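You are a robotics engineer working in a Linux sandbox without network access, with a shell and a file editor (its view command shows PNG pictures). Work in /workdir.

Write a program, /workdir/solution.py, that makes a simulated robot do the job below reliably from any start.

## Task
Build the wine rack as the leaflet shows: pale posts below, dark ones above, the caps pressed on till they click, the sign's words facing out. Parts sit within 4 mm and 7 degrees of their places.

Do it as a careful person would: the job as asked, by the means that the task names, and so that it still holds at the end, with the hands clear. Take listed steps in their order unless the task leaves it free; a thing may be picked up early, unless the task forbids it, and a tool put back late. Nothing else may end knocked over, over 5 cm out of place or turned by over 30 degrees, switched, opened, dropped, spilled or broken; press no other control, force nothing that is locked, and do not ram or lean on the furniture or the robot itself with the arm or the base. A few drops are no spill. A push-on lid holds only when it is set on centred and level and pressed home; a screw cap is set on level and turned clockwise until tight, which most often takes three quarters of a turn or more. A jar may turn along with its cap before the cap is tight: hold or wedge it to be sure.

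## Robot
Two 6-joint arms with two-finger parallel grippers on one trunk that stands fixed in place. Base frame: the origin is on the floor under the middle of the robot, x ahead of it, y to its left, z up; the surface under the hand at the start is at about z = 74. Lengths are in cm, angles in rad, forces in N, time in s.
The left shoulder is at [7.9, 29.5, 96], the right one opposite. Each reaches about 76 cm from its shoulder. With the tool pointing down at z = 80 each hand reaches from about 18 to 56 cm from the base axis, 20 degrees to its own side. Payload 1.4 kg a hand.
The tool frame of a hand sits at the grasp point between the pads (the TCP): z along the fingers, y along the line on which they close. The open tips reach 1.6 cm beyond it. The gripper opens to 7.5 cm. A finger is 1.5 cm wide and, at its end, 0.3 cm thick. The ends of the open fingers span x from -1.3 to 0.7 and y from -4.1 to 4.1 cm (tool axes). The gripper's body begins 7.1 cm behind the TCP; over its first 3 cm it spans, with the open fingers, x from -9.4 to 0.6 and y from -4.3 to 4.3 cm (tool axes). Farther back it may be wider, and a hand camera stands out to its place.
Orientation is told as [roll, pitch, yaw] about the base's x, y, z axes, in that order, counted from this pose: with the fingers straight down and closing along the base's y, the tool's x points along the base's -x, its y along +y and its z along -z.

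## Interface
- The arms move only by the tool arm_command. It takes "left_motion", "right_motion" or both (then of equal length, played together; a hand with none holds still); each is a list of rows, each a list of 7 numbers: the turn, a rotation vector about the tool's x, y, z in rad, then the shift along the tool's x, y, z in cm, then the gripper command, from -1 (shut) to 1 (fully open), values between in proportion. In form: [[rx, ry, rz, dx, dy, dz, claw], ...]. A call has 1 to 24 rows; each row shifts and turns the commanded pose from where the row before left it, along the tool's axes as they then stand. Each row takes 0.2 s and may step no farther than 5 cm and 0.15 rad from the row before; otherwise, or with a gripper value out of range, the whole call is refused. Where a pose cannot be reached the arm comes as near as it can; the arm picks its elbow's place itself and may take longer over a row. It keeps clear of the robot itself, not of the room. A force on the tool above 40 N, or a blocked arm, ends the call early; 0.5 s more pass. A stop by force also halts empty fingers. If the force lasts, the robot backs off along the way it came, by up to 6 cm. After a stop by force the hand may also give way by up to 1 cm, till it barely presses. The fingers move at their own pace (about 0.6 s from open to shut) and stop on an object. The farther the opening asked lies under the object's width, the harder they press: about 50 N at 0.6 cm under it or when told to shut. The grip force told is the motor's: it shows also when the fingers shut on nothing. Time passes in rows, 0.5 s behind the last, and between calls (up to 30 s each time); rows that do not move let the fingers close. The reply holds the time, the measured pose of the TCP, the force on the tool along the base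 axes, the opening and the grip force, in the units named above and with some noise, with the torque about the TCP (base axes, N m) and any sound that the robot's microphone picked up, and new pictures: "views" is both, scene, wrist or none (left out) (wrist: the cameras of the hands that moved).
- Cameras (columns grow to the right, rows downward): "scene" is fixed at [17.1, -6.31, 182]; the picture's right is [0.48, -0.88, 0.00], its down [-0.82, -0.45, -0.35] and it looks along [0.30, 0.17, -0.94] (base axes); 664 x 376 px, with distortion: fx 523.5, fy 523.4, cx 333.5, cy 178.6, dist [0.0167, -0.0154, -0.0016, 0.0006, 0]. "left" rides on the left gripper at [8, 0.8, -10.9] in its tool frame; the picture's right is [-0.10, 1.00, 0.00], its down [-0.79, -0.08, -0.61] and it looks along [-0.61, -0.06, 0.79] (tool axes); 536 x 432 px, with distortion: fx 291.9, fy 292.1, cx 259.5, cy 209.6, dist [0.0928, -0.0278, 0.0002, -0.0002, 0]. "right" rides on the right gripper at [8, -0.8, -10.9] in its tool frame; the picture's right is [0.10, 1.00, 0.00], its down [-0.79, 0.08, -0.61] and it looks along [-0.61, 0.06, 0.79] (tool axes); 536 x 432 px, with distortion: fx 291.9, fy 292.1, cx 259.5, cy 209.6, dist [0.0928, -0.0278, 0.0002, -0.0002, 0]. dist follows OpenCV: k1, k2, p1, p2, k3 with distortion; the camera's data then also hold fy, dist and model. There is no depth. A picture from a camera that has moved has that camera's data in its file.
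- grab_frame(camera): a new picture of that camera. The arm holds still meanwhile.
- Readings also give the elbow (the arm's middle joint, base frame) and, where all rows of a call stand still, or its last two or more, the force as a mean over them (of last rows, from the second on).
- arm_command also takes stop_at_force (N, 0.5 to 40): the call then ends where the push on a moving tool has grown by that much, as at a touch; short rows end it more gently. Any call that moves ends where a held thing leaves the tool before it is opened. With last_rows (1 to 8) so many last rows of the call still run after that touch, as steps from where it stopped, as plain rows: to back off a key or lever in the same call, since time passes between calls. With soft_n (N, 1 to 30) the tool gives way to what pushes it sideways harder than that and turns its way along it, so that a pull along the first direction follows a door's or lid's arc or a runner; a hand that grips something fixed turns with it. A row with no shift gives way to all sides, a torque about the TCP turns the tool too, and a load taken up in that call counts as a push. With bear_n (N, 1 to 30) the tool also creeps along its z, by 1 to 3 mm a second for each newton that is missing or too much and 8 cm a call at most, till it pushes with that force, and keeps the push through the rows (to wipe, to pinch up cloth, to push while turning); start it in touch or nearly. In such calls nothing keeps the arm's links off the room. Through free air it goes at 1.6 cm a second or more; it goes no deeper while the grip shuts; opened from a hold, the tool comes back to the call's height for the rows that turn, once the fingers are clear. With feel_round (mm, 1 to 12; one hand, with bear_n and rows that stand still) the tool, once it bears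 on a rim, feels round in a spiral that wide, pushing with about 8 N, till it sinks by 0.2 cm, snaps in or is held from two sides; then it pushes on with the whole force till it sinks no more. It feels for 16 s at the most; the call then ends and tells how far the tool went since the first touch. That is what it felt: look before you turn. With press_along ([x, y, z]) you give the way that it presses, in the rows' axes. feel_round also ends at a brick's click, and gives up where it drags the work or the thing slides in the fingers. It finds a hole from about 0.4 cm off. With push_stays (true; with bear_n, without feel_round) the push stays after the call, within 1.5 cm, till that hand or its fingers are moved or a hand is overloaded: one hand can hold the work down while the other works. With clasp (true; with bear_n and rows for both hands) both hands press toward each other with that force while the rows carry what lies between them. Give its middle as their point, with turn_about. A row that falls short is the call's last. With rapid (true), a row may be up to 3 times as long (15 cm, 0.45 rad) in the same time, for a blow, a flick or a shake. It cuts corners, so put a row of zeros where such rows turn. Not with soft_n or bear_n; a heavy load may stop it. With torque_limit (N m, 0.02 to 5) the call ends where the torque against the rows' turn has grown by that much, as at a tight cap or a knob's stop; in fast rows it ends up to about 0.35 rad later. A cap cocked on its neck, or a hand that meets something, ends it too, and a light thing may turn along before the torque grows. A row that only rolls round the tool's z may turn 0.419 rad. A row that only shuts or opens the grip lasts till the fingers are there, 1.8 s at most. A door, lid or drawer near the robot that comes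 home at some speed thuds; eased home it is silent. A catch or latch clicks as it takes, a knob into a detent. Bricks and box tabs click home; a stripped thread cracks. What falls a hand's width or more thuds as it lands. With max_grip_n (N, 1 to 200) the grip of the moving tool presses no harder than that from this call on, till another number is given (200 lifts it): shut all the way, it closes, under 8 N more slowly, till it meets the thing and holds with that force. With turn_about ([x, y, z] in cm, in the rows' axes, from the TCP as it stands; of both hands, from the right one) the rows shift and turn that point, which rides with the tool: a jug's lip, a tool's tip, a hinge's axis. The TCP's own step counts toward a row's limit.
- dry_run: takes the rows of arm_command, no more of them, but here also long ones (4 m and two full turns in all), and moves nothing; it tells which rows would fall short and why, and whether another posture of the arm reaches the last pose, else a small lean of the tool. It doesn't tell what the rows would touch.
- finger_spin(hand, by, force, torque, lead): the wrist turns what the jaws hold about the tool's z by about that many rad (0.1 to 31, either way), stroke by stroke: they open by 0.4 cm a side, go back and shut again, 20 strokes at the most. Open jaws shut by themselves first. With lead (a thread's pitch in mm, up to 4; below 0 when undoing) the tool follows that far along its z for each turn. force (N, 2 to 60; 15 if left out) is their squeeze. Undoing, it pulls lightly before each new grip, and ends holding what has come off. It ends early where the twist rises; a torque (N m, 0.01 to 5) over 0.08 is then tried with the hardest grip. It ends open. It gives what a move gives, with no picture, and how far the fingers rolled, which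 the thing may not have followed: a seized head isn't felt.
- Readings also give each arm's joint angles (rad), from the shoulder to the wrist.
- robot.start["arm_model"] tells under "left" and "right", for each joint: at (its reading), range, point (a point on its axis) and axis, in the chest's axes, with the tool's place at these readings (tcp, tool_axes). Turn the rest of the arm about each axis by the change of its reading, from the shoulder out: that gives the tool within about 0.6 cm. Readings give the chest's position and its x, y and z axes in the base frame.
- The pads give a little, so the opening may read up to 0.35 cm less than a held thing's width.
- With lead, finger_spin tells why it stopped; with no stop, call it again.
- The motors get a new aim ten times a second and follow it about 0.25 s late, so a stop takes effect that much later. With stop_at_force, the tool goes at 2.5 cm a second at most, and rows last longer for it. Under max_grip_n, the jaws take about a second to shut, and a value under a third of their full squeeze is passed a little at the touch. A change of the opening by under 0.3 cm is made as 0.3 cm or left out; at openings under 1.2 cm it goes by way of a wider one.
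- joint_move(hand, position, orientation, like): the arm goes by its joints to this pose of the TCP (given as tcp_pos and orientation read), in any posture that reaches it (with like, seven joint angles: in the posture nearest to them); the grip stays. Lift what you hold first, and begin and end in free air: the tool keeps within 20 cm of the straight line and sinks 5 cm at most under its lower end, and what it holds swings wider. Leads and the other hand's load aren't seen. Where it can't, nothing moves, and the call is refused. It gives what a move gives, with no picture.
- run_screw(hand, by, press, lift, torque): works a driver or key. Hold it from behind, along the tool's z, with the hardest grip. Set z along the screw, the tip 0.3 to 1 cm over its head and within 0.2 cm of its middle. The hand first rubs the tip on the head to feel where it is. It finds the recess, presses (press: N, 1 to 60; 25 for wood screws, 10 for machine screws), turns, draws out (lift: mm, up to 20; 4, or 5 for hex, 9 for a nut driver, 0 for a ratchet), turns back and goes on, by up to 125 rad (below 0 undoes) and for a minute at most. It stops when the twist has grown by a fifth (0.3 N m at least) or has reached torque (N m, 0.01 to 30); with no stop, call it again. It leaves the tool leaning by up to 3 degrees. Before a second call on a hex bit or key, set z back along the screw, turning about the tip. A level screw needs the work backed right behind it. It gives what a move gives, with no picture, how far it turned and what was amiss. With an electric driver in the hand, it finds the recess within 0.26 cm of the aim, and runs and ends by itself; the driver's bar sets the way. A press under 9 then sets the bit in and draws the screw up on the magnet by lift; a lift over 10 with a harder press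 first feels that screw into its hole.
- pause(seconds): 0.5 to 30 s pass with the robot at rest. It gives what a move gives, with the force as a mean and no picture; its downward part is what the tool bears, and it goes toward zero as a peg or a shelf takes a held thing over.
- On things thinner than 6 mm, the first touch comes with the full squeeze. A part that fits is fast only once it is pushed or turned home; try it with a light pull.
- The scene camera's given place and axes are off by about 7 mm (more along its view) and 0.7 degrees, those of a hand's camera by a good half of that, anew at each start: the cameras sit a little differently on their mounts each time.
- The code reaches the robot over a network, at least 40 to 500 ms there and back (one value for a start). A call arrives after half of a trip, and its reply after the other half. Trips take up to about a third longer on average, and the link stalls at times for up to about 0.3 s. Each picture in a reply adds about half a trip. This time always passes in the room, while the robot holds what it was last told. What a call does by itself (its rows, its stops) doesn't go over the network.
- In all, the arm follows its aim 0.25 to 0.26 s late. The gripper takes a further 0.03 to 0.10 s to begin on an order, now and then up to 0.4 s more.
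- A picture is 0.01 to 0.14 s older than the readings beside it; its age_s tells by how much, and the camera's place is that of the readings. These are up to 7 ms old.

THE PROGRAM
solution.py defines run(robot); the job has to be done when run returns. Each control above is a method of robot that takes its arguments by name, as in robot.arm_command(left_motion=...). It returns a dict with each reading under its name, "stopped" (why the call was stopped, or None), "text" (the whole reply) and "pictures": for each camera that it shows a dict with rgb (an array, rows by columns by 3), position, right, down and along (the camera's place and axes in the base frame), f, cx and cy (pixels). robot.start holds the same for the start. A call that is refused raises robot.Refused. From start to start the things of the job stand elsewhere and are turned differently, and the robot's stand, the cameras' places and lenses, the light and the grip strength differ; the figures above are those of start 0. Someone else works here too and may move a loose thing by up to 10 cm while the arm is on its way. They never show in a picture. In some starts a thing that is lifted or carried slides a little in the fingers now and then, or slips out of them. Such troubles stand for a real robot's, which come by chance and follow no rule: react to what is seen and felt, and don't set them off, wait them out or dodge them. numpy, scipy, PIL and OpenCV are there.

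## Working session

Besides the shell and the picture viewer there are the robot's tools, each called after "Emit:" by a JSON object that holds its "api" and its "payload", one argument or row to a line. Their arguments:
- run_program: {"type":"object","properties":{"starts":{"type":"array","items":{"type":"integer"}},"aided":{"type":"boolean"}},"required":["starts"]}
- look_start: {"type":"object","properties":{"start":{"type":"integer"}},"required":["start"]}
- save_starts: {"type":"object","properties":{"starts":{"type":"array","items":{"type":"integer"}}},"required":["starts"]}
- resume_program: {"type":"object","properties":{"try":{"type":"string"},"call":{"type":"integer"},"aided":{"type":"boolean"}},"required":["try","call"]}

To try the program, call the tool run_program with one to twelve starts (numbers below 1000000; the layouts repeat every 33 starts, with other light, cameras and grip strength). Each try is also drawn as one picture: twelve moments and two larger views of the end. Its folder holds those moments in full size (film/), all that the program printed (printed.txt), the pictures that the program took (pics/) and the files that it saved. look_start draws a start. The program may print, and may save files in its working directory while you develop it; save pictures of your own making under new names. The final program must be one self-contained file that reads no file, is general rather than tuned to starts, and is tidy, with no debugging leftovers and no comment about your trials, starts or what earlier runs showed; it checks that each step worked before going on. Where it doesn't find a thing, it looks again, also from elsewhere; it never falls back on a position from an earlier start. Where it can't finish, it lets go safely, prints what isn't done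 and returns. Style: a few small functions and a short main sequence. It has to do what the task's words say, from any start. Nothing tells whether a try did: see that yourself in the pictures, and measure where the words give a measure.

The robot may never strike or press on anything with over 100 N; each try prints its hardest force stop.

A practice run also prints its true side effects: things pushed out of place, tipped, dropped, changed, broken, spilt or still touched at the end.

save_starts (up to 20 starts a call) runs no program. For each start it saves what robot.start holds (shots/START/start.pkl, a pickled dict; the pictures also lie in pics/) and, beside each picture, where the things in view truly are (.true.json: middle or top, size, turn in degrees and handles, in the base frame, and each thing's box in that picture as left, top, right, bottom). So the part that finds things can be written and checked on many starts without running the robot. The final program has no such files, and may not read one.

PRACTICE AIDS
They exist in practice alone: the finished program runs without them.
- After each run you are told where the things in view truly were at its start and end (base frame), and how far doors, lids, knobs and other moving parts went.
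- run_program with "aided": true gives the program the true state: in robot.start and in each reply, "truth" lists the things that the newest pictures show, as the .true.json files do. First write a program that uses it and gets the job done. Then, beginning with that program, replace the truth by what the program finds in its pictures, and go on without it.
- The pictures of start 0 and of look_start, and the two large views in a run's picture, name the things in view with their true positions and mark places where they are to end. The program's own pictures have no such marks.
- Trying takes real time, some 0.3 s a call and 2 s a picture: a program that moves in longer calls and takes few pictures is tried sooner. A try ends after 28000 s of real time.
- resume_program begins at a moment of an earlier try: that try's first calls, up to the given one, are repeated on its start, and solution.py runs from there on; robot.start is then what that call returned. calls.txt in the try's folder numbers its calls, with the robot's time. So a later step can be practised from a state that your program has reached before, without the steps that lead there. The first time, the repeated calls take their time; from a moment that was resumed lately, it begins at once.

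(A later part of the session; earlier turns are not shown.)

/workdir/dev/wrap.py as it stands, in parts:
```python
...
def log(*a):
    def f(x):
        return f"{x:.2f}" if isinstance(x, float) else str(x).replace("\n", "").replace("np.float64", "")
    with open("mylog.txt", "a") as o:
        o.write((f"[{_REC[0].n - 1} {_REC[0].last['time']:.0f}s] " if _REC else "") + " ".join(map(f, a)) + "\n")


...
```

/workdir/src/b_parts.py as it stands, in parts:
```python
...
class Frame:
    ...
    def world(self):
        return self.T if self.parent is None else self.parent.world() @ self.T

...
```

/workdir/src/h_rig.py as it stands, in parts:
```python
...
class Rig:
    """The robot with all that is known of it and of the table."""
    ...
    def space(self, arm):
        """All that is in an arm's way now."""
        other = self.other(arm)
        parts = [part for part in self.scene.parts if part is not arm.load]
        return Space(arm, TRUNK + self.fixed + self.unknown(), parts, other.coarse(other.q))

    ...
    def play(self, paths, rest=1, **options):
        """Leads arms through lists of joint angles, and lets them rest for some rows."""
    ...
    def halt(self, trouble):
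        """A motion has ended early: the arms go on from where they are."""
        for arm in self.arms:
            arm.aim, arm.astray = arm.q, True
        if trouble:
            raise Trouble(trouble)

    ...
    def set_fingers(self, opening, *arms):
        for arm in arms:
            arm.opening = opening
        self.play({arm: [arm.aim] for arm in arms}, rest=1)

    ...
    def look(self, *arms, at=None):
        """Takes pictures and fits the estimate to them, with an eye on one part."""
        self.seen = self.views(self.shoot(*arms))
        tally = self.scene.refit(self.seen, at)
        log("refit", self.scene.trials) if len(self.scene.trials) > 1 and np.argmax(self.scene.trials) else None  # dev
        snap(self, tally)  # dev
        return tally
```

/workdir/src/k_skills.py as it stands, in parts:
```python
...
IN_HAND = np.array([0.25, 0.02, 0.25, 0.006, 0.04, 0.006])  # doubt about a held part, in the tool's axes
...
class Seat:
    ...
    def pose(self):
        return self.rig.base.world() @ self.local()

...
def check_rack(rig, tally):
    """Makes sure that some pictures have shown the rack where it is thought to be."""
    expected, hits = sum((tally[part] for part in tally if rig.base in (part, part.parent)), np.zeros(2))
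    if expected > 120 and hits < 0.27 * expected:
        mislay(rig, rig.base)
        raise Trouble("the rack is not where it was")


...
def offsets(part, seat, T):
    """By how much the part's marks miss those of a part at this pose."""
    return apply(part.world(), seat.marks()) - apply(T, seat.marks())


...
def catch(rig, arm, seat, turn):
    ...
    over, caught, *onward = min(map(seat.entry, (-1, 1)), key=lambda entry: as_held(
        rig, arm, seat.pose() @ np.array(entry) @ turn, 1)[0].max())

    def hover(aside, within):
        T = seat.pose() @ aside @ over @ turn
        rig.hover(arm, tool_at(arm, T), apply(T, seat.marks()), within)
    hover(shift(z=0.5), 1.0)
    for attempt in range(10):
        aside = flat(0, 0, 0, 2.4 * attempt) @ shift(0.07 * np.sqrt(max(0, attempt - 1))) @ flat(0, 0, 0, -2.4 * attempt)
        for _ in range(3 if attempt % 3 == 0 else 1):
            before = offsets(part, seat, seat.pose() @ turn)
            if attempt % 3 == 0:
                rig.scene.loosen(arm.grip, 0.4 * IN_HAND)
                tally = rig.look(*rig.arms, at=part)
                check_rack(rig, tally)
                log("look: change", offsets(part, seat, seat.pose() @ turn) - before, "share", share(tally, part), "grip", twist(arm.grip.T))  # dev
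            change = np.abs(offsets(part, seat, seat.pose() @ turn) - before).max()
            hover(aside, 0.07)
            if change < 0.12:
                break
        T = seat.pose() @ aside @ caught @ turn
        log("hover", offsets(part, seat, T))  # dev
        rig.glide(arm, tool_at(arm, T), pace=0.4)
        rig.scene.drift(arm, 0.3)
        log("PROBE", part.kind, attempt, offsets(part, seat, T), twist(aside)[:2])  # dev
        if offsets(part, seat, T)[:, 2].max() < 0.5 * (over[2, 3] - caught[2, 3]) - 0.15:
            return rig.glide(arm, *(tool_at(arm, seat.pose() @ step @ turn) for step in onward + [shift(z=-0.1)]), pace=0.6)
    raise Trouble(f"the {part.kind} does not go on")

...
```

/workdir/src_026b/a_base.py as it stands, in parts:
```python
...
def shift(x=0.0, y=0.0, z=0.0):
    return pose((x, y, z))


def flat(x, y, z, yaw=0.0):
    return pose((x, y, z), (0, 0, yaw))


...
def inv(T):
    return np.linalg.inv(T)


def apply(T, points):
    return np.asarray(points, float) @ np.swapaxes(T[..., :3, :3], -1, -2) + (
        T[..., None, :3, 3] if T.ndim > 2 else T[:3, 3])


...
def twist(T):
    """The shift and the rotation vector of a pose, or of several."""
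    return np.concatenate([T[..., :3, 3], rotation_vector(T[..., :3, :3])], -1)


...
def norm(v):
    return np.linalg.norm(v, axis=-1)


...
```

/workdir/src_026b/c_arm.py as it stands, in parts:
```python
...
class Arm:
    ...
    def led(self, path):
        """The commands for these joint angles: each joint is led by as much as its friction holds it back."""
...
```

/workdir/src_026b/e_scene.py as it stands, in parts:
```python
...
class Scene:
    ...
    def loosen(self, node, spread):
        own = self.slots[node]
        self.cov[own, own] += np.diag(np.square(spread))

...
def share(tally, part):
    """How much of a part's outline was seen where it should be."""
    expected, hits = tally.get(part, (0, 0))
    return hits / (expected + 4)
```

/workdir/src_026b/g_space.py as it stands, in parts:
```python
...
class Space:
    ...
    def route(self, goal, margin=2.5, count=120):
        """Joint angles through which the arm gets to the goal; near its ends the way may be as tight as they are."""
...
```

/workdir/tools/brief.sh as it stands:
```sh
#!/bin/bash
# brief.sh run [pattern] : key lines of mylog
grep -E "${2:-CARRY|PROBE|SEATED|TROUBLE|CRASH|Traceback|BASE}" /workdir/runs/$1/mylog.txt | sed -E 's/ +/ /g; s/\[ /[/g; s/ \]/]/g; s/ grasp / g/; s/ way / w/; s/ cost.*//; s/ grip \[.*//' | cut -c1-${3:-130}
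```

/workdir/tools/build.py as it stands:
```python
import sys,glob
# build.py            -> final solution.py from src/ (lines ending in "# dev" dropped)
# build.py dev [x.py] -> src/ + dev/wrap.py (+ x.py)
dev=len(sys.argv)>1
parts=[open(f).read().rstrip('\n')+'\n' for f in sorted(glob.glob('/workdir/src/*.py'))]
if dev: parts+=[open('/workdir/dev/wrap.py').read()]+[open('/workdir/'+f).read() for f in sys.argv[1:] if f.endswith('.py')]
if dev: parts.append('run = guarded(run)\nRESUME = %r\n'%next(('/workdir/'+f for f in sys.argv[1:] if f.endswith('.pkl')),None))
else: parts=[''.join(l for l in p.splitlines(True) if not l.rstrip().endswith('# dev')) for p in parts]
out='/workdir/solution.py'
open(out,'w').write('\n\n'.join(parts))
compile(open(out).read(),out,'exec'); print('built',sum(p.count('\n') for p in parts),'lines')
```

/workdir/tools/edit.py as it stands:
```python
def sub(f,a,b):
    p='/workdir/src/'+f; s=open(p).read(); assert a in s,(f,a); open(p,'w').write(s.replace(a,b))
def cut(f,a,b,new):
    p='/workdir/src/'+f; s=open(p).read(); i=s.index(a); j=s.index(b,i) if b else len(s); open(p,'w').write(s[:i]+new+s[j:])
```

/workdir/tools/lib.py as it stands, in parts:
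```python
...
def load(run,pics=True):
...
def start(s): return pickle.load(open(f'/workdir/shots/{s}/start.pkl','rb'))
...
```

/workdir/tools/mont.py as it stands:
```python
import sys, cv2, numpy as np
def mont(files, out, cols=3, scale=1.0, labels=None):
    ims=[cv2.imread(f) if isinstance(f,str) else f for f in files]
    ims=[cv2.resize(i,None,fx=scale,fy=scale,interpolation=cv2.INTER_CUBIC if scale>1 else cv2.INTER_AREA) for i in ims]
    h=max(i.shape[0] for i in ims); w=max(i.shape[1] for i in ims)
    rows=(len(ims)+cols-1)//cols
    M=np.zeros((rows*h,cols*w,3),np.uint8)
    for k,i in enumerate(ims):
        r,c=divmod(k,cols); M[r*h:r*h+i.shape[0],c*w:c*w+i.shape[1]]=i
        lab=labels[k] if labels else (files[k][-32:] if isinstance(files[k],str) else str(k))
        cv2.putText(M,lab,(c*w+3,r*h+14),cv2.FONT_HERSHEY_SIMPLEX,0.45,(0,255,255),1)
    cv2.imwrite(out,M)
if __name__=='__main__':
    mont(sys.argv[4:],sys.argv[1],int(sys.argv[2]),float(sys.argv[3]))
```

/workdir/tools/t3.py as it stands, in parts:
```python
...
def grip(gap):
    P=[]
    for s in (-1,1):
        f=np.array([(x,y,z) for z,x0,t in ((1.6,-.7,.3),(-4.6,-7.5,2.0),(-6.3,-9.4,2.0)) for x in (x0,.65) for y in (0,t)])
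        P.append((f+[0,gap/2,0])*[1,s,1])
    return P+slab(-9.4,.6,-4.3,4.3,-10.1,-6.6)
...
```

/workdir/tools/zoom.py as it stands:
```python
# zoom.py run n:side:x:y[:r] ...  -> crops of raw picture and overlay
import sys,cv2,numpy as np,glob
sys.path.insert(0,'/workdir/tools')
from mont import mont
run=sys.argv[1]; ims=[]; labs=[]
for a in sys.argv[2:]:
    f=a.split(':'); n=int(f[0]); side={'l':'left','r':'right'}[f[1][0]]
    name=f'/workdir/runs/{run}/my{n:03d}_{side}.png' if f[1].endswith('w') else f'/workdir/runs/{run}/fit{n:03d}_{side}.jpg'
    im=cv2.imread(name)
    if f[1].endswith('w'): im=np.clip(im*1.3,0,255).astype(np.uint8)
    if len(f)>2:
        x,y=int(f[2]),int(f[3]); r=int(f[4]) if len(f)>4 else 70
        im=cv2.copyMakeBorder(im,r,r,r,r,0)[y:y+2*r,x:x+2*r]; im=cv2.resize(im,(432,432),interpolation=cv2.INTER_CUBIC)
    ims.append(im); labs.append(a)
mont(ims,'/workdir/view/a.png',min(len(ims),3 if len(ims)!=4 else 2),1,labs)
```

```bash
cd /workdir/tools && (OMP_NUM_THREADS=1 python3 fake.py 4 > /tmp/a.txt 2>&1 & OMP_NUM_THREADS=1 python3 rescue.py cap 0 2 3 4 > /tmp/b.txt 2>&1; OMP_NUM_THREADS=1 python3 rescue.py pale_post 6 >> /tmp/b.txt 2>&1; wait; cat /tmp/a.txt /tmp/b.txt); cd /workdir; python3 tools/build.py dev
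```

```text
BASE [35.35 12.76] -90.2 to [35.35 12.76] -90.2 23.8
4 ok 20 sL4 cL2 rL4 rL6 pL1 pR2 pR1 pR1 rL2 rL2 dL2 dL2 dR0 dR0 rL3 rL2 cL4 cL4 cR4 cR3 51s sim 661s
0 L4 n18 at 54,-4 x[ 0.4 -0.9 -0. ] z[-0. 0. -1.] ok pickR2.2 aside119 pickR2.2 aside88 pickL2.2 aside9 pickL2.2 5s
2 L8 n18 at 61,-41 x[ 0. 0. -1.] z[0.8 0.6 0. ] ok tight pickR2.2 aside87 pickL2.2 aside9 pickL2.2 4s
3 L12 n18 at 55,-29 x[ 0. 0. -1.] z[-0.8 -0.6 0. ] ok pickR2.2 aside9 pickR2.2 2s
4 L19 n17 at 59,-10 x[-0.8 -0.6 -0. ] z[ 0. 0. -1.] ok pickR2.2 aside119 pickR2.2 aside88 pickR2.2 aside17 pickR2.2 6s
6 L25 n4 at 52,29 x[ 0. 0. -1.] z[0.3 1. 0. ] ok nudgel[0 9] nudgel[0 9] m23 pickL0.8 pickR2.2 aside0 pickL2.2 17s
built 2380 lines
```

Emit:
{"api": "run_program", "payload": {
  "starts": [46,50,57,34],
  "aided": true
}}

```text
start 46: the program ran to its end; ended at 1267 s after 623 calls; force stops 0; side effects: none; picture: runs/027_start46/film.png
truly, at the start (base frame, cm): rack base middle [37.0, 12.3, 77.0], turned 159.0 degrees; scalloped rail middle [23.1, 45.9, 75.4], turned -92.0 degrees; scalloped rail middle [29.1, 48.9, 75.4], turned -92.0 degrees; scalloped rail middle [35.7, 54.8, 75.4], turned 83.0 degrees; scalloped rail middle [46.4, 47.9, 75.4], turned 96.0 degrees; scalloped rail middle [58.6, 49.7, 75.4], turned 88.0 degrees; scalloped rail middle [53.7, 47.8, 75.4], turned -90.0 degrees; dark post middle [50.0, -11.7, 80.6], turned -90.0 degrees; dark post middle [50.0, -16.9, 80.6], turned -90.0 degrees; dark post middle [50.0, -22.1, 80.6], turned -90.0 degrees; dark post middle [50.0, -27.3, 80.6], turned -90.0 degrees; pale post middle [44.0, -11.7, 80.6], turned -90.0 degrees; pale post middle [44.0, -16.9, 80.6], turned -90.0 degrees; pale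 post middle [44.0, -22.1, 80.6], turned -90.0 degrees; pale post middle [44.0, -27.3, 80.6], turned -90.0 degrees; slate sign middle [27.5, -19.2, 76.5], turned -90.0 degrees
truly, at the end (base frame, cm): rack base middle [39.6, 9.0, 77.0], turned 160.0 degrees; scalloped rail middle [41.2, 13.3, 77.2], turned 160.0 degrees; scalloped rail middle [37.0, 2.1, 77.2], turned 160.0 degrees; scalloped rail middle [41.2, 13.3, 87.4], turned -20.0 degrees; scalloped rail middle [37.1, 2.1, 87.4], turned -20.0 degrees; scalloped rail middle [37.1, 2.1, 97.6], turned -20.0 degrees; scalloped rail middle [41.2, 13.3, 97.6], turned 160.0 degrees; dark post middle [54.3, 8.5, 94.6], turned -130.0 degrees; dark post middle [50.3, -2.8, 94.6], turned -50.0 degrees; dark post middle [28.1, 18.3, 94.6], turned 69.0 degrees; dark post middle [23.9, 6.9, 94.6], turned 110.0 degrees; pale post middle [54.3, 8.4, 84.4], turned 9.0 degrees; pale post middle [50.2, -2.8, 84.4], turned -32.0 degrees; pale post middle [28.1, 18.2, 84.4], turned 89.0 degrees; pale post middle [23.9, 6.9, 84.4], turned 129.0 degrees; slate sign middle [42.6, 17.0, 77.9], turned -21.0 degrees
The rack is built.

start 50: the program ran to its end; ended at 1292 s after 588 calls; force stops 0; side effects: none; picture: runs/027_start50/film.png
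truly, at the start (base frame, cm): rack base middle [37.1, 4.8, 77.0], turned 168.0 degrees; scalloped rail middle [28.4, 46.7, 75.4], turned -91.0 degrees; scalloped rail middle [56.5, 39.6, 75.4], turned -89.0 degrees; scalloped rail middle [35.9, 40.9, 75.4], turned -92.0 degrees; scalloped rail middle [41.5, 40.7, 75.4], turned -89.0 degrees; scalloped rail middle [46.7, 42.7, 75.4], turned -92.0 degrees; scalloped rail middle [52.0, 42.5, 75.4], turned -90.0 degrees; dark post middle [52.3, -17.2, 80.6], turned -90.0 degrees; dark post middle [52.4, -22.4, 80.6], turned -90.0 degrees; dark post middle [52.4, -27.6, 80.6], turned -90.0 degrees; dark post middle [52.4, -32.8, 80.6], turned -90.0 degrees; pale post middle [46.3, -17.2, 80.6], turned -90.0 degrees; pale post middle [46.4, -22.4, 80.6], turned -90.0 degrees; pale post middle [46.4, -27.6, 80.6], turned -90.0 degrees; pale post middle [46.4, -32.8, 80.6], turned -90.0 degrees; slate sign middle [24.3, -24.9, 76.5], turned -81.0 degrees
truly, at the end (base frame, cm): rack base middle [37.1, 4.8, 77.0], turned 168.0 degrees; scalloped rail middle [38.0, 9.4, 77.2], turned 168.0 degrees; scalloped rail middle [35.5, -2.4, 97.6], turned 169.0 degrees; scalloped rail middle [35.6, -2.4, 77.2], turned 169.0 degrees; scalloped rail middle [38.1, 9.4, 87.4], turned 169.0 degrees; scalloped rail middle [35.6, -2.4, 87.4], turned 169.0 degrees; scalloped rail middle [38.0, 9.4, 97.6], turned 168.0 degrees; dark post middle [24.3, 12.3, 94.6], turned -60.0 degrees; dark post middle [49.3, -5.1, 94.6], turned -161.0 degrees; dark post middle [51.7, 6.6, 94.6], turned -100.0 degrees; pale post middle [51.8, 6.6, 84.4], turned 18.0 degrees; pale post middle [49.3, -5.1, 84.4], turned -22.0 degrees; pale post middle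 [24.3, 12.2, 84.4], turned 118.0 degrees; slate sign middle [38.7, 13.2, 77.9], turned 169.0 degrees; brass cap middle [49.3, -5.1, 100.2], turned -83.0 degrees; brass cap middle [51.7, 6.6, 100.2], turned -30.0 degrees
The rack is built.

start 57: the program ran to its end; ended at 1287 s after 610 calls; force stops 0; side effects: none; picture: runs/027_start57/film.png
truly, at the start (base frame, cm): rack base middle [36.3, 2.7, 77.0], turned 179.0 degrees; scalloped rail middle [22.8, 39.6, 75.4], turned -85.0 degrees; scalloped rail middle [30.2, 39.7, 75.4], turned -89.0 degrees; scalloped rail middle [36.5, 34.9, 75.4], turned -88.0 degrees; scalloped rail middle [42.3, 38.0, 75.4], turned -91.0 degrees; scalloped rail middle [46.4, 37.5, 75.4], turned -90.0 degrees; scalloped rail middle [52.8, 32.6, 75.4], turned -82.0 degrees; dark post middle [51.9, -13.3, 80.6], turned -77.0 degrees; dark post middle [53.1, -18.3, 80.6], turned -77.0 degrees; dark post middle [54.2, -23.4, 80.6], turned -77.0 degrees; dark post middle [55.3, -28.5, 80.6], turned -77.0 degrees; pale post middle [46.1, -14.6, 80.6], turned -77.0 degrees; pale post middle [47.2, -19.6, 80.6], turned -77.0 degrees; pale post middle [48.3, -24.7, 80.6], turned -77.0 degrees; pale post middle [49.5, -29.8, 80.6], turned -77.0 degrees; slate sign middle [29.7, -28.5, 76.5], turned -74.0 degrees
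truly, at the end (base frame, cm): rack base middle [38.4, 4.0, 77.0], turned 178.0 degrees; scalloped rail middle [38.6, 8.7, 77.2], turned 178.0 degrees; scalloped rail middle [38.2, -3.3, 77.2], turned 178.0 degrees; scalloped rail middle [38.6, 8.7, 87.4], turned -2.0 degrees; scalloped rail middle [38.2, -3.3, 87.4], turned 178.0 degrees; scalloped rail middle [38.6, 8.7, 97.6], turned 178.0 degrees; scalloped rail middle [38.2, -3.3, 97.6], turned -2.0 degrees; dark post middle [24.6, 9.1, 94.6], turned -61.0 degrees; dark post middle [52.2, -3.8, 94.6], turned -140.0 degrees; dark post middle [52.6, 8.2, 94.6], turned -120.0 degrees; pale post middle [52.6, 8.2, 84.4], turned 20.0 degrees; pale post middle [24.2, -2.9, 84.4], turned -179.0 degrees; pale post middle [24.6, 9.1, 84.4], turned -21.0 degrees; pale post middle [52.2, -3.8, 84.4], turned 180.0 degrees; slate sign middle [38.7, 12.6, 77.9], turned 178.0 degrees; brass cap middle [52.6, 8.2, 100.2], turned -26.0 degrees
The rack is built.

start 34: the program ran to its end; ended at 1405 s after 611 calls; force stops 0; side effects: none; picture: runs/027_start34/film.png
truly, at the start (base frame, cm): rack base middle [46.9, 11.7, 77.0], turned -78.0 degrees; scalloped rail middle [28.1, 52.0, 75.4], turned -82.0 degrees; scalloped rail middle [35.7, 48.5, 75.4], turned -91.0 degrees; scalloped rail middle [40.5, 48.8, 75.4], turned -90.0 degrees; scalloped rail middle [45.5, 47.5, 75.4], turned -90.0 degrees; scalloped rail middle [50.0, 47.5, 75.4], turned -88.0 degrees; scalloped rail middle [64.5, 51.9, 75.4], turned -129.0 degrees; dark post middle [64.5, -16.8, 80.6], turned -108.0 degrees; dark post middle [62.8, -21.7, 80.6], turned -108.0 degrees; dark post middle [61.2, -26.6, 80.6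], turned -108.0 degrees; dark post middle [59.5, -31.6, 80.6], turned -108.0 degrees; pale post middle [58.8, -14.9, 80.6], turned -108.0 degrees; pale post middle [57.1, -19.8, 80.6], turned -108.0 degrees; pale post middle [55.5, -24.7, 80.6], turned -108.0 degrees; pale post middle [53.8, -29.7, 80.6], turned -108.0 degrees; slate sign middle [37.4, -23.8, 76.5], turned -68.0 degrees
truly, at the end (base frame, cm): rack base middle [36.8, 7.5, 77.0], turned -66.0 degrees; scalloped rail middle [43.5, 10.4, 77.2], turned 114.0 degrees; scalloped rail middle [32.5, 5.6, 77.2], turned 114.0 degrees; scalloped rail middle [43.5, 10.4, 87.4], turned 114.0 degrees; scalloped rail middle [32.5, 5.7, 87.4], turned 114.0 degrees; scalloped rail middle [43.5, 10.4, 97.6], turned 114.0 degrees; scalloped rail middle [32.6, 5.7, 97.6], turned 113.0 degrees; dark post middle [38.1, -7.2, 94.6], turned -157.0 degrees; dark post middle [27.0, 18.5, 94.6], turned -97.0 degrees; dark post middle [49.2, -2.4, 94.6], turned -76.0 degrees; dark post middle [37.8, 23.3, 94.6], turned -74.0 degrees; pale post middle [37.8, 23.3, 84.4], turned -37.0 degrees; pale post middle [38.1, -7.2, 84.4], turned 24.0 degrees; pale post middle [26.9, 18.5, 84.4], turned -56.0 degrees; pale post middle [49.2, -2.4, 84.4], turned -75.0 degrees; slate sign middle [28.9, 4.0, 77.9], turned -66.0 degrees
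The rack is built.
```

```bash
cd /workdir; for s in 46 50 57 34; do echo == $s; tools/brief.sh 027_start$s "TROUBLE|Traceback|SALVAGE|DELIVER|EXAMINED|ASIDE|GONE|NUDGE|BASE|LOOKED|SEATED.*click" 150; done
```

```text
== 46
[29 72s] EXAMINED cap 0.90 [33.27 -16.34 75.09] x [0.07 0. -1.] z [-1. -0. -0.07]
[29 72s] SALVAGE cap left 2.20 6 18.17 False 3 
[34 91s] TROUBLE the fingers do not get around the cap
[40 103s] SALVAGE cap left 2.20 6 18.40 False 3 
[47 116s] ASIDE cap [49.67 26.01] tilt 93.00 [-0.5 0.86 -0.05]
[64 156s] EXAMINED cap 0.94 [49.1 27.06 74.97] x [-0.03 0.06 -1.] z [-0.48 0.88 0.06]
[64 156s] SALVAGE cap left 2.20 2 8.06 False 7 
[72 178s] ASIDE cap [35.24 34.88] tilt 9.00 [-0.12 0.1 0.99]
[90 218s] EXAMINED cap 0.82 [35.38 34.61 75.07] x [-0.95 0.29 -0.12] z [-0.13 -0.03 0.99]
[90 218s] BASE [37.08 12.54] 159.05 to [40. 9.] 159.05 25.67
[158 365s] TROUBLE the sign does not go on
[160 369s] DELIVER sign left 1.08
[541 1105s] SEATED? [[0.14 0.01 0.11] [0.14 0.01 0.11]] share 0.72 click
[565 1152s] SEATED? [[0.06 -0.02 0.07] [0.06 -0.02 0.07]] share 0.82 click
[586 1194s] SEATED? [[0.17 0. 0.] [0.17 0. 0.]] share 0.79 click
[612 1244s] SEATED? [[-0. -0.09 0.12] [-0. -0.09 0.12]] share 0.73 click
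[619 1258s] LOOKED [('s', 0, 0), ('r', np.int64(76), np.int64(28)), ('p', np.int64(1), np.int64(1))]
== 50
[29 78s] EXAMINED cap 0.94 [38.69 -37.78 75.11] x [0. -0.02 -1.] z [0.06 -1. 0.02]
[29 78s] SALVAGE cap right 2.20 18 18.34 False 5 
[36 96s] ASIDE cap [31.03 -12.01] tilt 87.00 [0.5 -0.86 0.05]
[53 139s] EXAMINED cap 0.88 [31.48 -12.99 75.1] x [0.06 -0.09 -0.99] z [0.52 -0.85 0.11]
[53 139s] SALVAGE cap right 2.20 2 8.16 False 17 
[60 160s] ASIDE cap [31.57 -20.82] tilt 9.00 [0.03 -0.15 0.99]
[78 206s] EXAMINED cap 0.90 [31.44 -20.66 75.14] x [0.99 -0.13 0.01] z [-0.02 -0.01 1.]
[78 206s] BASE [37.26 4.87] 168.56 to [37.26 4.87] 168.56 38.71
[503 1114s] SEATED? [[-0.09 0.05 0.11] [-0.09 0.05 0.11]] share 0.79 click
[529 1167s] SEATED? [[0.08 -0.06 0.11] [0.08 -0.06 0.11]] share 0.69 click
[552 1216s] SEATED? [[0.12 0.11 0.15] [0.12 0.11 0.15]] share 0.72 click
[576 1266s] SEATED? [[-0.04 0.01 0.17] [-0.04 0.01 0.17]] share 0.75 click
[584 1285s] LOOKED [('s', 0, 0), ('p', 0, 0), ('p', 0, 0)]
== 57
[29 71s] EXAMINED cap 0.87 [37.4 -34.02 75.1] x [-0.01 -0. -1.] z [-1. -0.09 0.01]
[35 96s] EXAMINED cap 0.97 [35.72 -12.85 75.12] x [-0.02 0.06 -1.] z [-0.29 0.96 0.07]
[35 96s] SALVAGE cap right 2.20 6 18.26 False 2 
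[42 117s] ASIDE cap [56.38 -44.61] tilt 93.00 [-0.94 -0.34 -0.05]
[59 157s] EXAMINED cap 0.97 [55.64 -45.02 75.03] x [-0.06 -0.02 -1.] z [-0.94 -0.33 0.06]
[59 157s] SALVAGE cap left 2.20 2 8.30 False 14 
[66 174s] ASIDE cap [24.12 19.] tilt 16.00 [-0.28 0. 0.96]
[83 213s] EXAMINED cap 0.82 [24.77 18.95 75.14] x [-0.65 0.75 -0.05] z [-0.05 0.03 1.]
[83 213s] SALVAGE cap right 2.20 2 7.77 False 6 
[90 234s] ASIDE cap [23.94 -37.12] tilt 9.00 [-0.12 0.1 0.99]
[108 273s] EXAMINED cap 0.87 [24.57 -37.46 75.18] x [-0.81 -0.58 -0.05] z [-0.11 0.06 0.99]
[108 273s] BASE [35.67 1.67] 178.05 to [38. 3.] 178.05 25.16
[528 1116s] SEATED? [[-0.16 -0.05 0.23] [-0.16 -0.05 0.23]] share 0.76 click
[549 1156s] SEATED? [[0.02 0.04 0.06] [0.02 0.04 0.06]] share 0.84 click
[574 1206s] SEATED? [[0.14 -0.01 0.12] [0.14 -0.01 0.12]] share 0.56 click
[598 1257s] SEATED? [[0.16 -0.07 0.24] [0.16 -0.07 0.24]] share 0.52 click
[606 1278s] LOOKED [('s', 0, 0), ('p', 0, 0), ('p', 0, 0)]
== 34
[29 83s] EXAMINED cap 0.52 [48.26 -29.81 75.99] x [-0.95 -0.07 -0.29] z [-0.28 -0.16 0.95]
[29 83s] SALVAGE cap right 2.20 3 8.85 False 9 
[36 106s] ASIDE cap [35.6 -17.] tilt 0.00 [0. 0. 1.]
[55 158s] EXAMINED cap 0.81 [35.92 -17.58 75.16] x [-0.07 1. -0.01] z [-0.03 0.01 1.]
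[55 158s] BASE [47.98 10.42] -79.80 to [38. 6.] -67.80 28.03
[526 1212s] SEATED? [[0.01 -0.01 0.11] [0.01 -0.01 0.11]] share 0.77 click
[553 1273s] SEATED? [[0.01 -0.03 0.07] [0.01 -0.03 0.07]] share 0.69 click
[575 1322s] SEATED? [[-0.05 0.01 0.14] [-0.05 0.01 0.14]] share 0.82 click
[600 1377s] SEATED? [[0.02 0.11 0.09] [0.02 0.11 0.09]] share 0.59 click
[607 1396s] LOOKED [('s', np.int64(12), np.int64(7))]
```

View /workdir/runs/027_start57/film.png

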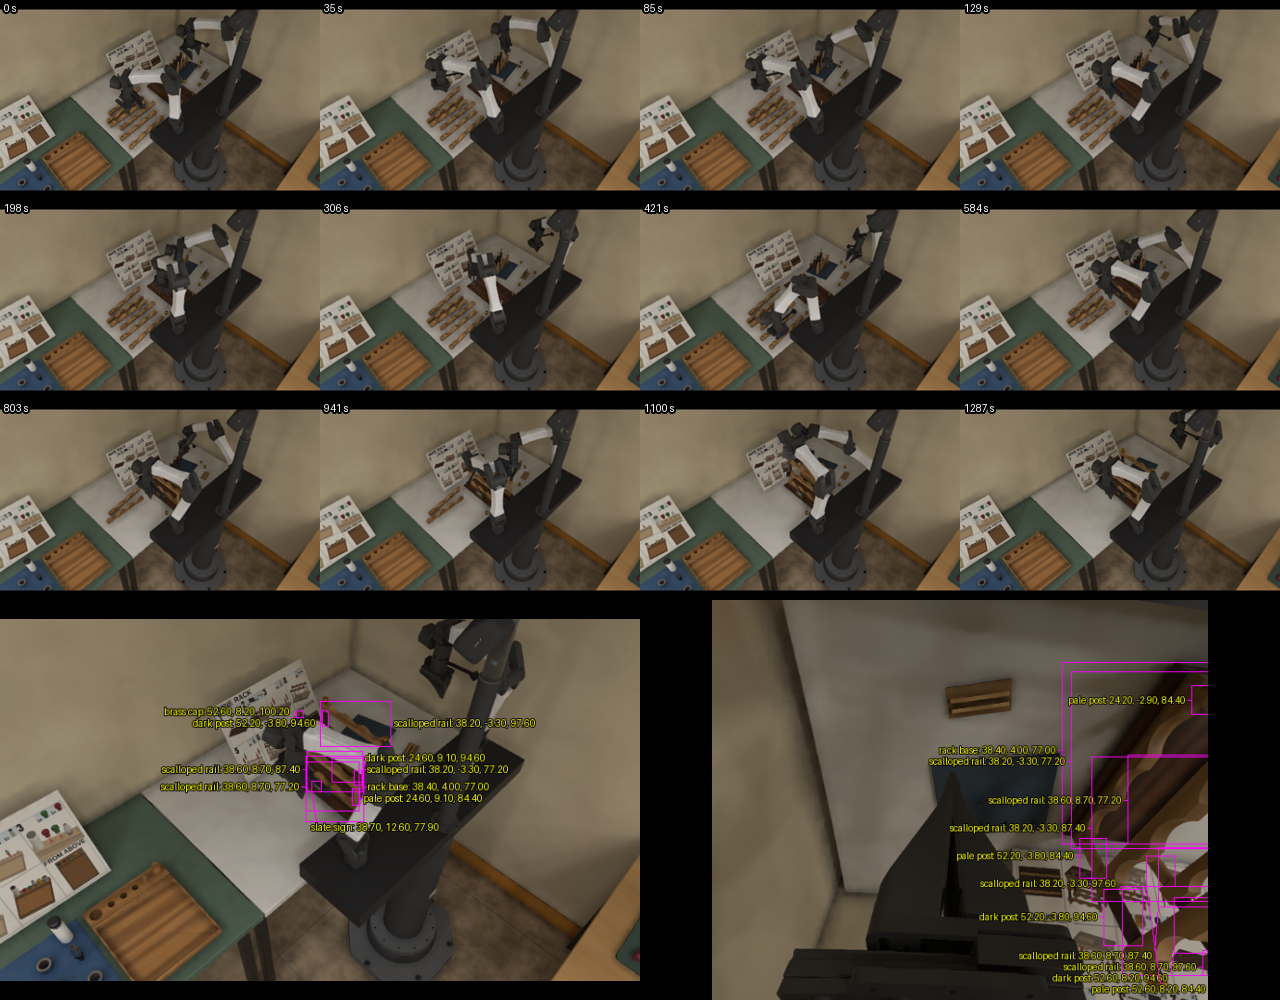

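```bash
cd /workdir && grep -E "^\[(1[0-9][0-9]) " runs/027_start46/mylog.txt | grep -E "CARRY|PROBE|look:|SEATED|TROUBLE|gripped|hover|viewpoint" | sed -E 's/ +/ /g; s/\[ /[/g' | cut -c1-170 | head -60; for s in 46 50 57 34; do echo $s $(grep PROBE runs/027_start$s/mylog.txt | awk '{k=$4; a=($4=="pale"||$4=="dark")?$6:$5; if(a>0) printf "%s%s ",k,a}'); done
```

```text
[106 275s] CARRY sign [27.4 -18.92 74.39] to [42.57 17.45 75.71] left grasp 15 way 0 cost 1.57 1.06
[114 292s] gripped sign 0.51 [-0.27 -0.12 -0.02 -0. -0.01 0. ]
[116 297s] viewpoint right 4.53 [75. 37.] 44.00 1.00
[119 303s] look: change [[-0.44 0.05 0.05] [-0.43 0.06 0.07]] share 0.90 grip [0.3 0. -0.16 -0. -0. -0. ]
[121 306s] look: change [[-0.02 -0.01 -0.01] [-0.02 -0.02 -0. ]] share 0.76 grip [0.31 0.01 -0.17 -0. 0. -0. ]
[125 313s] hover [[0.2 -0.01 1.43] [0.19 -0.01 1.36]]
[126 314s] PROBE sign 0 [[0.19 -0.02 1.22] [0.18 -0.02 1.16]] [0. 0.]
[130 321s] hover [[0.09 -0.07 1.49] [0.08 -0.09 1.47]]
[131 323s] PROBE sign 1 [[0.11 -0.07 1.21] [0.11 -0.05 1.2 ]] [0. 0.]
[132 324s] hover [[-0.02 0.02 1.33] [-0.01 0.04 1.37]]
[133 326s] PROBE sign 2 [[0.02 0. 1.21] [0.01 -0.03 1.21]] [0.01 -0.07]
[134 327s] look: change [[-0.08 -0.08 -0.09] [-0.08 -0.07 -0.08]] share 0.81 grip [0.34 0.01 -0.13 -0. 0. -0. ]
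[138 334s] hover [[0.06 -0.1 1.46] [0.05 -0.11 1.43]]
[139 335s] PROBE sign 3 [[0.08 -0.02 1.18] [0.09 -0. 1.17]] [0.06 0.08]
[140 337s] hover [[-0.04 -0.02 1.32] [-0.03 -0. 1.32]]
[141 338s] PROBE sign 4 [[-0.03 -0.03 1.2 ] [-0.04 -0.04 1.19]] [-0.12 -0.02]
[142 340s] hover [[-0.03 0.01 1.34] [-0.04 -0.02 1.36]]
[143 342s] PROBE sign 5 [[-0. 0.02 1.19] [0. 0.05 1.19]] [0.12 -0.08]
[144 342s] look: change [[-0.07 -0.08 -0.07] [-0.07 -0.08 -0.08]] share 0.79 grip [0.33 0.01 -0.11 -0. -0. -0. ]
[148 349s] hover [[-0.06 -0. 1.34] [-0.06 -0.02 1.34]]
[149 351s] PROBE sign 6 [[0.01 -0.02 1.16] [0.01 0.01 1.15]] [-0.04 0.15]
[150 352s] hover [[-0.05 -0.04 1.37] [-0.05 -0.03 1.37]]
[151 354s] PROBE sign 7 [[-0. 0.01 1.18] [0. 0.02 1.18]] [-0.08 -0.15]
[153 357s] hover [[0.05 -0.04 1.26] [0.04 -0.05 1.26]]
[154 359s] PROBE sign 8 [[0.1 -0.06 1.17] [0.09 -0.08 1.16]] [0.17 0.06]
[155 360s] look: change [[-0.03 -0.07 -0.01] [-0.04 -0.07 -0.06]] share 0.74 grip [0.31 0.02 -0.12 -0. -0.01 -0.01]
[157 363s] hover [[0.01 -0.02 1.45] [0.01 -0.01 1.47]]
[158 365s] PROBE sign 9 [[0.05 -0. 1.18] [0.06 0. 1.19]] [-0.18 0.08]
[158 365s] TROUBLE the sign does not go on
[161 370s] viewpoint right 4.53 [75. 37.] 44.00 1.00
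[164 376s] look: change [[-0.08 -0.03 -0.01] [-0.09 -0.04 -0.04]] share 0.86 grip [0.33 0.02 -0.17 -0. -0.02 -0.01]
[168 384s] hover [[-0.07 0.15 1.47] [-0.07 0.15 1.48]]
[169 385s] PROBE sign 0 [[0.01 0.01 0.28] [-0.01 -0.04 0.3 ]] [0. 0.]
[172 391s] SEATED? [[0.14 0.03 0.13] [0.14 0.03 0.07]] share 0.64 grip [0.27 0.02 -0.06 -0. -0.02 -0.01]
[174 394s] CARRY rail [23.25 46.63 74. ] to [41.28 13.77 75.72] left grasp 8 way 0 cost 2.49 3.66
[179 404s] gripped rail 2.14 [0.06 0.12 0.04 0. 0. -0. ]
[181 411s] viewpoint right 4.16 [75. 37.] 44.00 1.00
[184 416s] look: change [[-0.07 -0.12 0.16] [0.03 0.16 0.17]] share 0.90 grip [0.08 -0.01 -0.17 -0. -0. -0. ]
[189 424s] look: change [[-0. 0.01 -0.01] [0.02 0.05 0.03]] share 0.88 grip [0.1 -0.02 -0.21 -0. -0. -0. ]
[193 431s] hover [[-0.03 -0. 1.72] [-0.02 0.04 1.67]]
[194 432s] PROBE rail 0 [[0.01 -0.06 0.3 ] [0.02 -0.05 0.3 ]] [0. 0.]
[197 438s] SEATED? [[0.02 -0.02 0.2 ] [0.04 0.03 0.17]] share 0.73 grip [0.12 -0.02 -0.27 -0. 0. -0. ]
[199 441s] CARRY rail [29.27 49.8 73.99] to [37.11 2.52 75.71] left grasp 4 way 0 cost 2.10 1.18
46 sign1 sign2 sign3 sign4 sign5 sign6 sign7 sign8 sign9
50 sign1
57
34
```

```bash
cd /workdir && cat > tools/t22.py <<'EOF'
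import sys; sys.path.insert(0,'/workdir/tools')
from lib import *
run=sys.argv[1]; n0,n1=map(int,sys.argv[2:4]); E={}
with open(f'/workdir/runs/{run}/est.pkl','rb') as f:
    while True:
        try: n,parts,_=pickle.load(f); E[n]=parts
        except EOFError: break
for d in load(run,False):
    if n0<=d['n']<=n1 and d['n'] in E:
        t={x['name']:x for x in d.get('truth') or []}
        if 'slate sign' in t and 'rack base' in t:
            b,s=t['rack base'],t['slate sign']; B=flat(*b['centre'][:2],74,np.radians(b['yaw']))
            eb=[p for p in E[d['n']] if p[0]=='base'][0]; es=[p for p in E[d['n']] if p[0]=='sign'][0]
            rel=inv(eb[1])@es[1]
            print(d['n'],s['centre'],s['yaw'],b['centre'],b['yaw'],'true rel',apply(inv(B),s['centre']),'est rel',apply(rel,(0,0,2.1)),np.degrees(twist(rel)[3:]),eb[3],es[3])
EOF
python3 tools/t22.py 027_start46 115 175; python3 tools/zoom.py 027_start46 121:r 121:l 155:r 155:l
```

```text
119 [42.1, 17.2, 80.6] -20.0 [39.6, 9.0, 77.0] 160.0 true rel [ 0.46 -8.56  6.6 ] est rel [ 0.49 -8.62  6.84] [ 0.15 -9.29 -0.09] [331 269] [69 66]
121 [42.1, 17.1, 79.6] -20.0 [39.6, 9.0, 77.0] 160.0 true rel [ 0.42 -8.47  5.6 ] est rel [ 0.4  -8.57  5.78] [-0.17 -9.91  0.  ] [310 237] [71 57]
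134 [42.1, 17.0, 79.4] -20.0 [39.6, 9.0, 77.0] 160.0 true rel [ 0.39 -8.37  5.4 ] est rel [ 0.43 -8.52  5.54] [ 0.28 -9.83  0.18] [319 250] [71 61]
144 [42.0, 17.1, 79.4] -21.0 [39.6, 9.0, 77.0] 160.0 true rel [ 0.52 -8.43  5.4 ] est rel [ 0.56 -8.57  5.53] [ 0.22 -9.71 -0.17] [305 233] [71 59]
155 [42.0, 16.9, 79.4] -21.0 [39.6, 9.0, 77.0] 160.0 true rel [ 0.45 -8.24  5.4 ] est rel [ 0.48 -8.38  5.54] [ 0.18 -9.27  0.16] [318 270] [70 55]
164 [42.1, 17.2, 80.1] -21.0 [39.6, 9.0, 77.0] 160.0 true rel [ 0.46 -8.56  6.1 ] est rel [ 0.51 -8.73  6.24] [-0.03 -9.58  0.09] [314 248] [70 64]
172 [42.6, 17.0, 77.9] -21.0 [39.6, 9.0, 77.0] 160.0 true rel [-0.08 -8.54  3.9 ] est rel [-0.11 -8.62  4.  ] [-0.11  0.42  0.01] [310 224] [68 46]
```

```bash
cd /workdir && cat > /tmp/e2.py <<'EOF'
import sys; sys.path.insert(0,'/workdir/tools')
from edit import *
cut('k_skills.py','        aside = flat(0, 0, 0, 2.4 * attempt)','        T = seat.pose() @ aside @ caught @ turn','''        angle = attempt * (np.pi if part.kind == "sign" else 2.4)
        aside = shift(*0.09 * np.sqrt(attempt) * np.array([np.sin(angle), np.cos(angle)]))
        for _ in range(3):
            before = offsets(part, seat, seat.pose() @ turn)
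            rig.scene.loosen(arm.grip, 0.4 * IN_HAND)
            tally = rig.look(*rig.arms, at=part)
            check_rack(rig, tally)
            log("look: change", offsets(part, seat, seat.pose() @ turn) - before, "share", share(tally, part), "grip", twist(arm.grip.T))  # dev
            change = np.abs(offsets(part, seat, seat.pose() @ turn) - before).max()
            hover(aside, 0.07)
            if change < 0.12:
                break
''')
EOF
python3 /tmp/e2.py; grep -E "^\[(29|3[0-9]|4[0-6]) " runs/027_start46/mylog.txt | grep -v match | sed -E 's/ +/ /g; s/\[ /[/g' | cut -c1-150 | tail -22
```

```text
[29 72s] EXAMINED cap 0.90 [33.27 -16.34 75.09] x [0.07 0. -1. ] z [-1. -0. -0.07]
[29 72s] SALVAGE cap left 2.20 6 18.17 False 3 
[29 72s] move right 1 [24.92 -33.54 101.9 ]
[30 83s] move left 3 [31.55 -16.36 80.2 ]
[33 90s] l 2 miss [-0.17 0.29 -1.13] [0.04 0.86 0.82 -0.65 0.04 -0.1 ] [-1 1 1 -1 1 -1] [-0.04 -0.77 -0.74 0.59 -0.04 0.09]
[34 91s] l 2 miss [0.2 -0.44 1.29] [-0.04 -1.35 -0.14 0.04 -0.16 0.15] [-1 1 -1 -1 -1 -1] [-2. 3.4 -0.3]
[34 91s] TROUBLE the fingers do not get around the cap
[37 96s] l 6 miss [-0.01 -0.04 0.53] [0.06 -1.24 1.28 -0.66 0.14 0.07] [1 -1 -1 1 1 1] [0.8 -0.6 -0.1]
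[37 96s] move right 1 [24.93 -33.44 101.87]
[38 97s] move left 1 [25. 34.74 102.49]
[40 103s] SALVAGE cap left 2.20 6 18.40 False 3 
[40 103s] move right 1 [24.93 -33.44 101.87]
[41 105s] move left 1 [31.63 -16.36 80.09]
[44 112s] l 3 miss [0.19 -0.2 1.21] [-0.09 -1.31 -0.1 0.31 0.05 0.07] [-1 1 1 -1 1 -1] [0.04 0.4 -0.65 0.31 -0.08 0.02]
[45 113s] l 4 miss [0.04 -0.22 0.19] [0.03 -0.02 -0.37 -0.09 -0.13 -0.01] [-1 1 -1 -1 -1 -1] [-1.6 2.3 0.1]
[46 114s] gripped cap 2.05 [-0.15 -0.26 -0.17 0.01 -0. -0. ]
```

```bash
cd /workdir && cat runs/02[567]_*/mylog.txt | grep " gripped " | python3 -c "
import sys,re,numpy as np
R=[]
for l in sys.stdin:
    v=np.array(re.findall(r'\[([^\]]*)\]',l)[-1].split(),float); R.append((np.linalg.norm(v[:3]),l.split()[3],v[:3].tolist()))
R.sort(reverse=True); print(len(R),np.percentile([r[0] for r in R],[50,90,97]))
for r in R[:8]: print(r[1],r[2])"
```

```text
256 [0.2016175  0.34028587 0.45527097]
rail [-0.86, -0.53, -2.06]
rail [-0.55, -0.46, -0.22]
cap [-0.55, 0.04, -0.3]
rail [-0.26, -0.49, -0.19]
cap [-0.52, -0.07, -0.23]
cap [-0.5, -0.04, 0.0]
rail [0.06, -0.4, 0.26]
rail [-0.16, -0.38, -0.22]
```

```bash
cd /workdir && cat > dev/drop.py <<'EOF'
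# practice only: lets a carried part fall on purpose, to exercise the recovery code
_move = Rig.move
_D = {"rng": None, "last": None, "count": 0}
def _dropping(self, arm, q, opening=None):
    if _D["rng"] is None:
        _D["rng"] = np.random.default_rng(int(self.robot.start["pictures"]["left"]["rgb"].sum()))
    rng = _D["rng"]
    if arm.load and arm.load is not _D["last"]:
        _D["last"] = arm.load
        if _D["count"] < 4 and rng.random() < {"sign": 0.4, "cap": 0.22}.get(arm.load.kind, 0.17):
            _D["count"] += 1
            way = np.array([arm.q] + self.space(arm).route(q))
            s = np.r_[0, np.cumsum(norm(np.diff(way, axis=0)))]
            t = s[-1] * rng.uniform(0.05, 0.9)
            stops = [w for w, u in zip(way[1:], s[1:]) if u < t] + [np.array([np.interp(t, s, way[:, j]) for j in range(6)])]
            self.play({arm: arm.led([stop for stop in stops for _ in range(2)])})
            log("DROP", arm.load.kind, arm.load.world()[:3, 3])
            self.set_fingers(arm.gap + 1.2, arm)
            self.set_fingers(0.0, arm)
            self.halt("dropped by the harness")
    return _move(self, arm, q, opening)
Rig.move = _dropping
EOF
grep -B3 -A3 "gripped rail.*-2.06" runs/02[567]_*/mylog.txt | sed -E 's/ +/ /g; s/\[ /[/g' | cut -c1-170; python3 tools/build.py dev dev/drop.py
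```

```text
runs/025_start6/mylog.txt-[397 935s] move left 2 [58.02 36.47 80.23]
runs/025_start6/mylog.txt-[401 945s] l 3 miss [0.5 -0.65 0.43] [0.6 0.34 -1.71 0.6 -0.41 0.46] [-1 1 1 -1 1 -1] [-0.32 -1.69 1.72 -1.14 0.86 -0.3 ]
runs/025_start6/mylog.txt-[402 947s] l 4 miss [0.74 -0.98 2.33] [1.03 -1.58 -2.13 2.17 -0.33 -0.04] [-1 1 1 -1 1 -1] [-1.4 -3.9 8.9]
runs/025_start6/mylog.txt:[403 949s] gripped rail 0.00 [-0.86 -0.53 -2.06 0.02 -0. 0. ]
runs/025_start6/mylog.txt-[403 949s] TROUBLE the grip on the rail failed
runs/025_start6/mylog.txt-[406 953s] l 5 miss [0.68 0.12 -0.15] [-0.06 2.84 -5.34 1.23 0.16 0.09] [1 1 -1 1 1 1] [1.2 0.7 -1. ]
runs/025_start6/mylog.txt-[406 953s] viewpoint left 5.64 [60. 50.] 22.00 0.56
built 2402 lines
```

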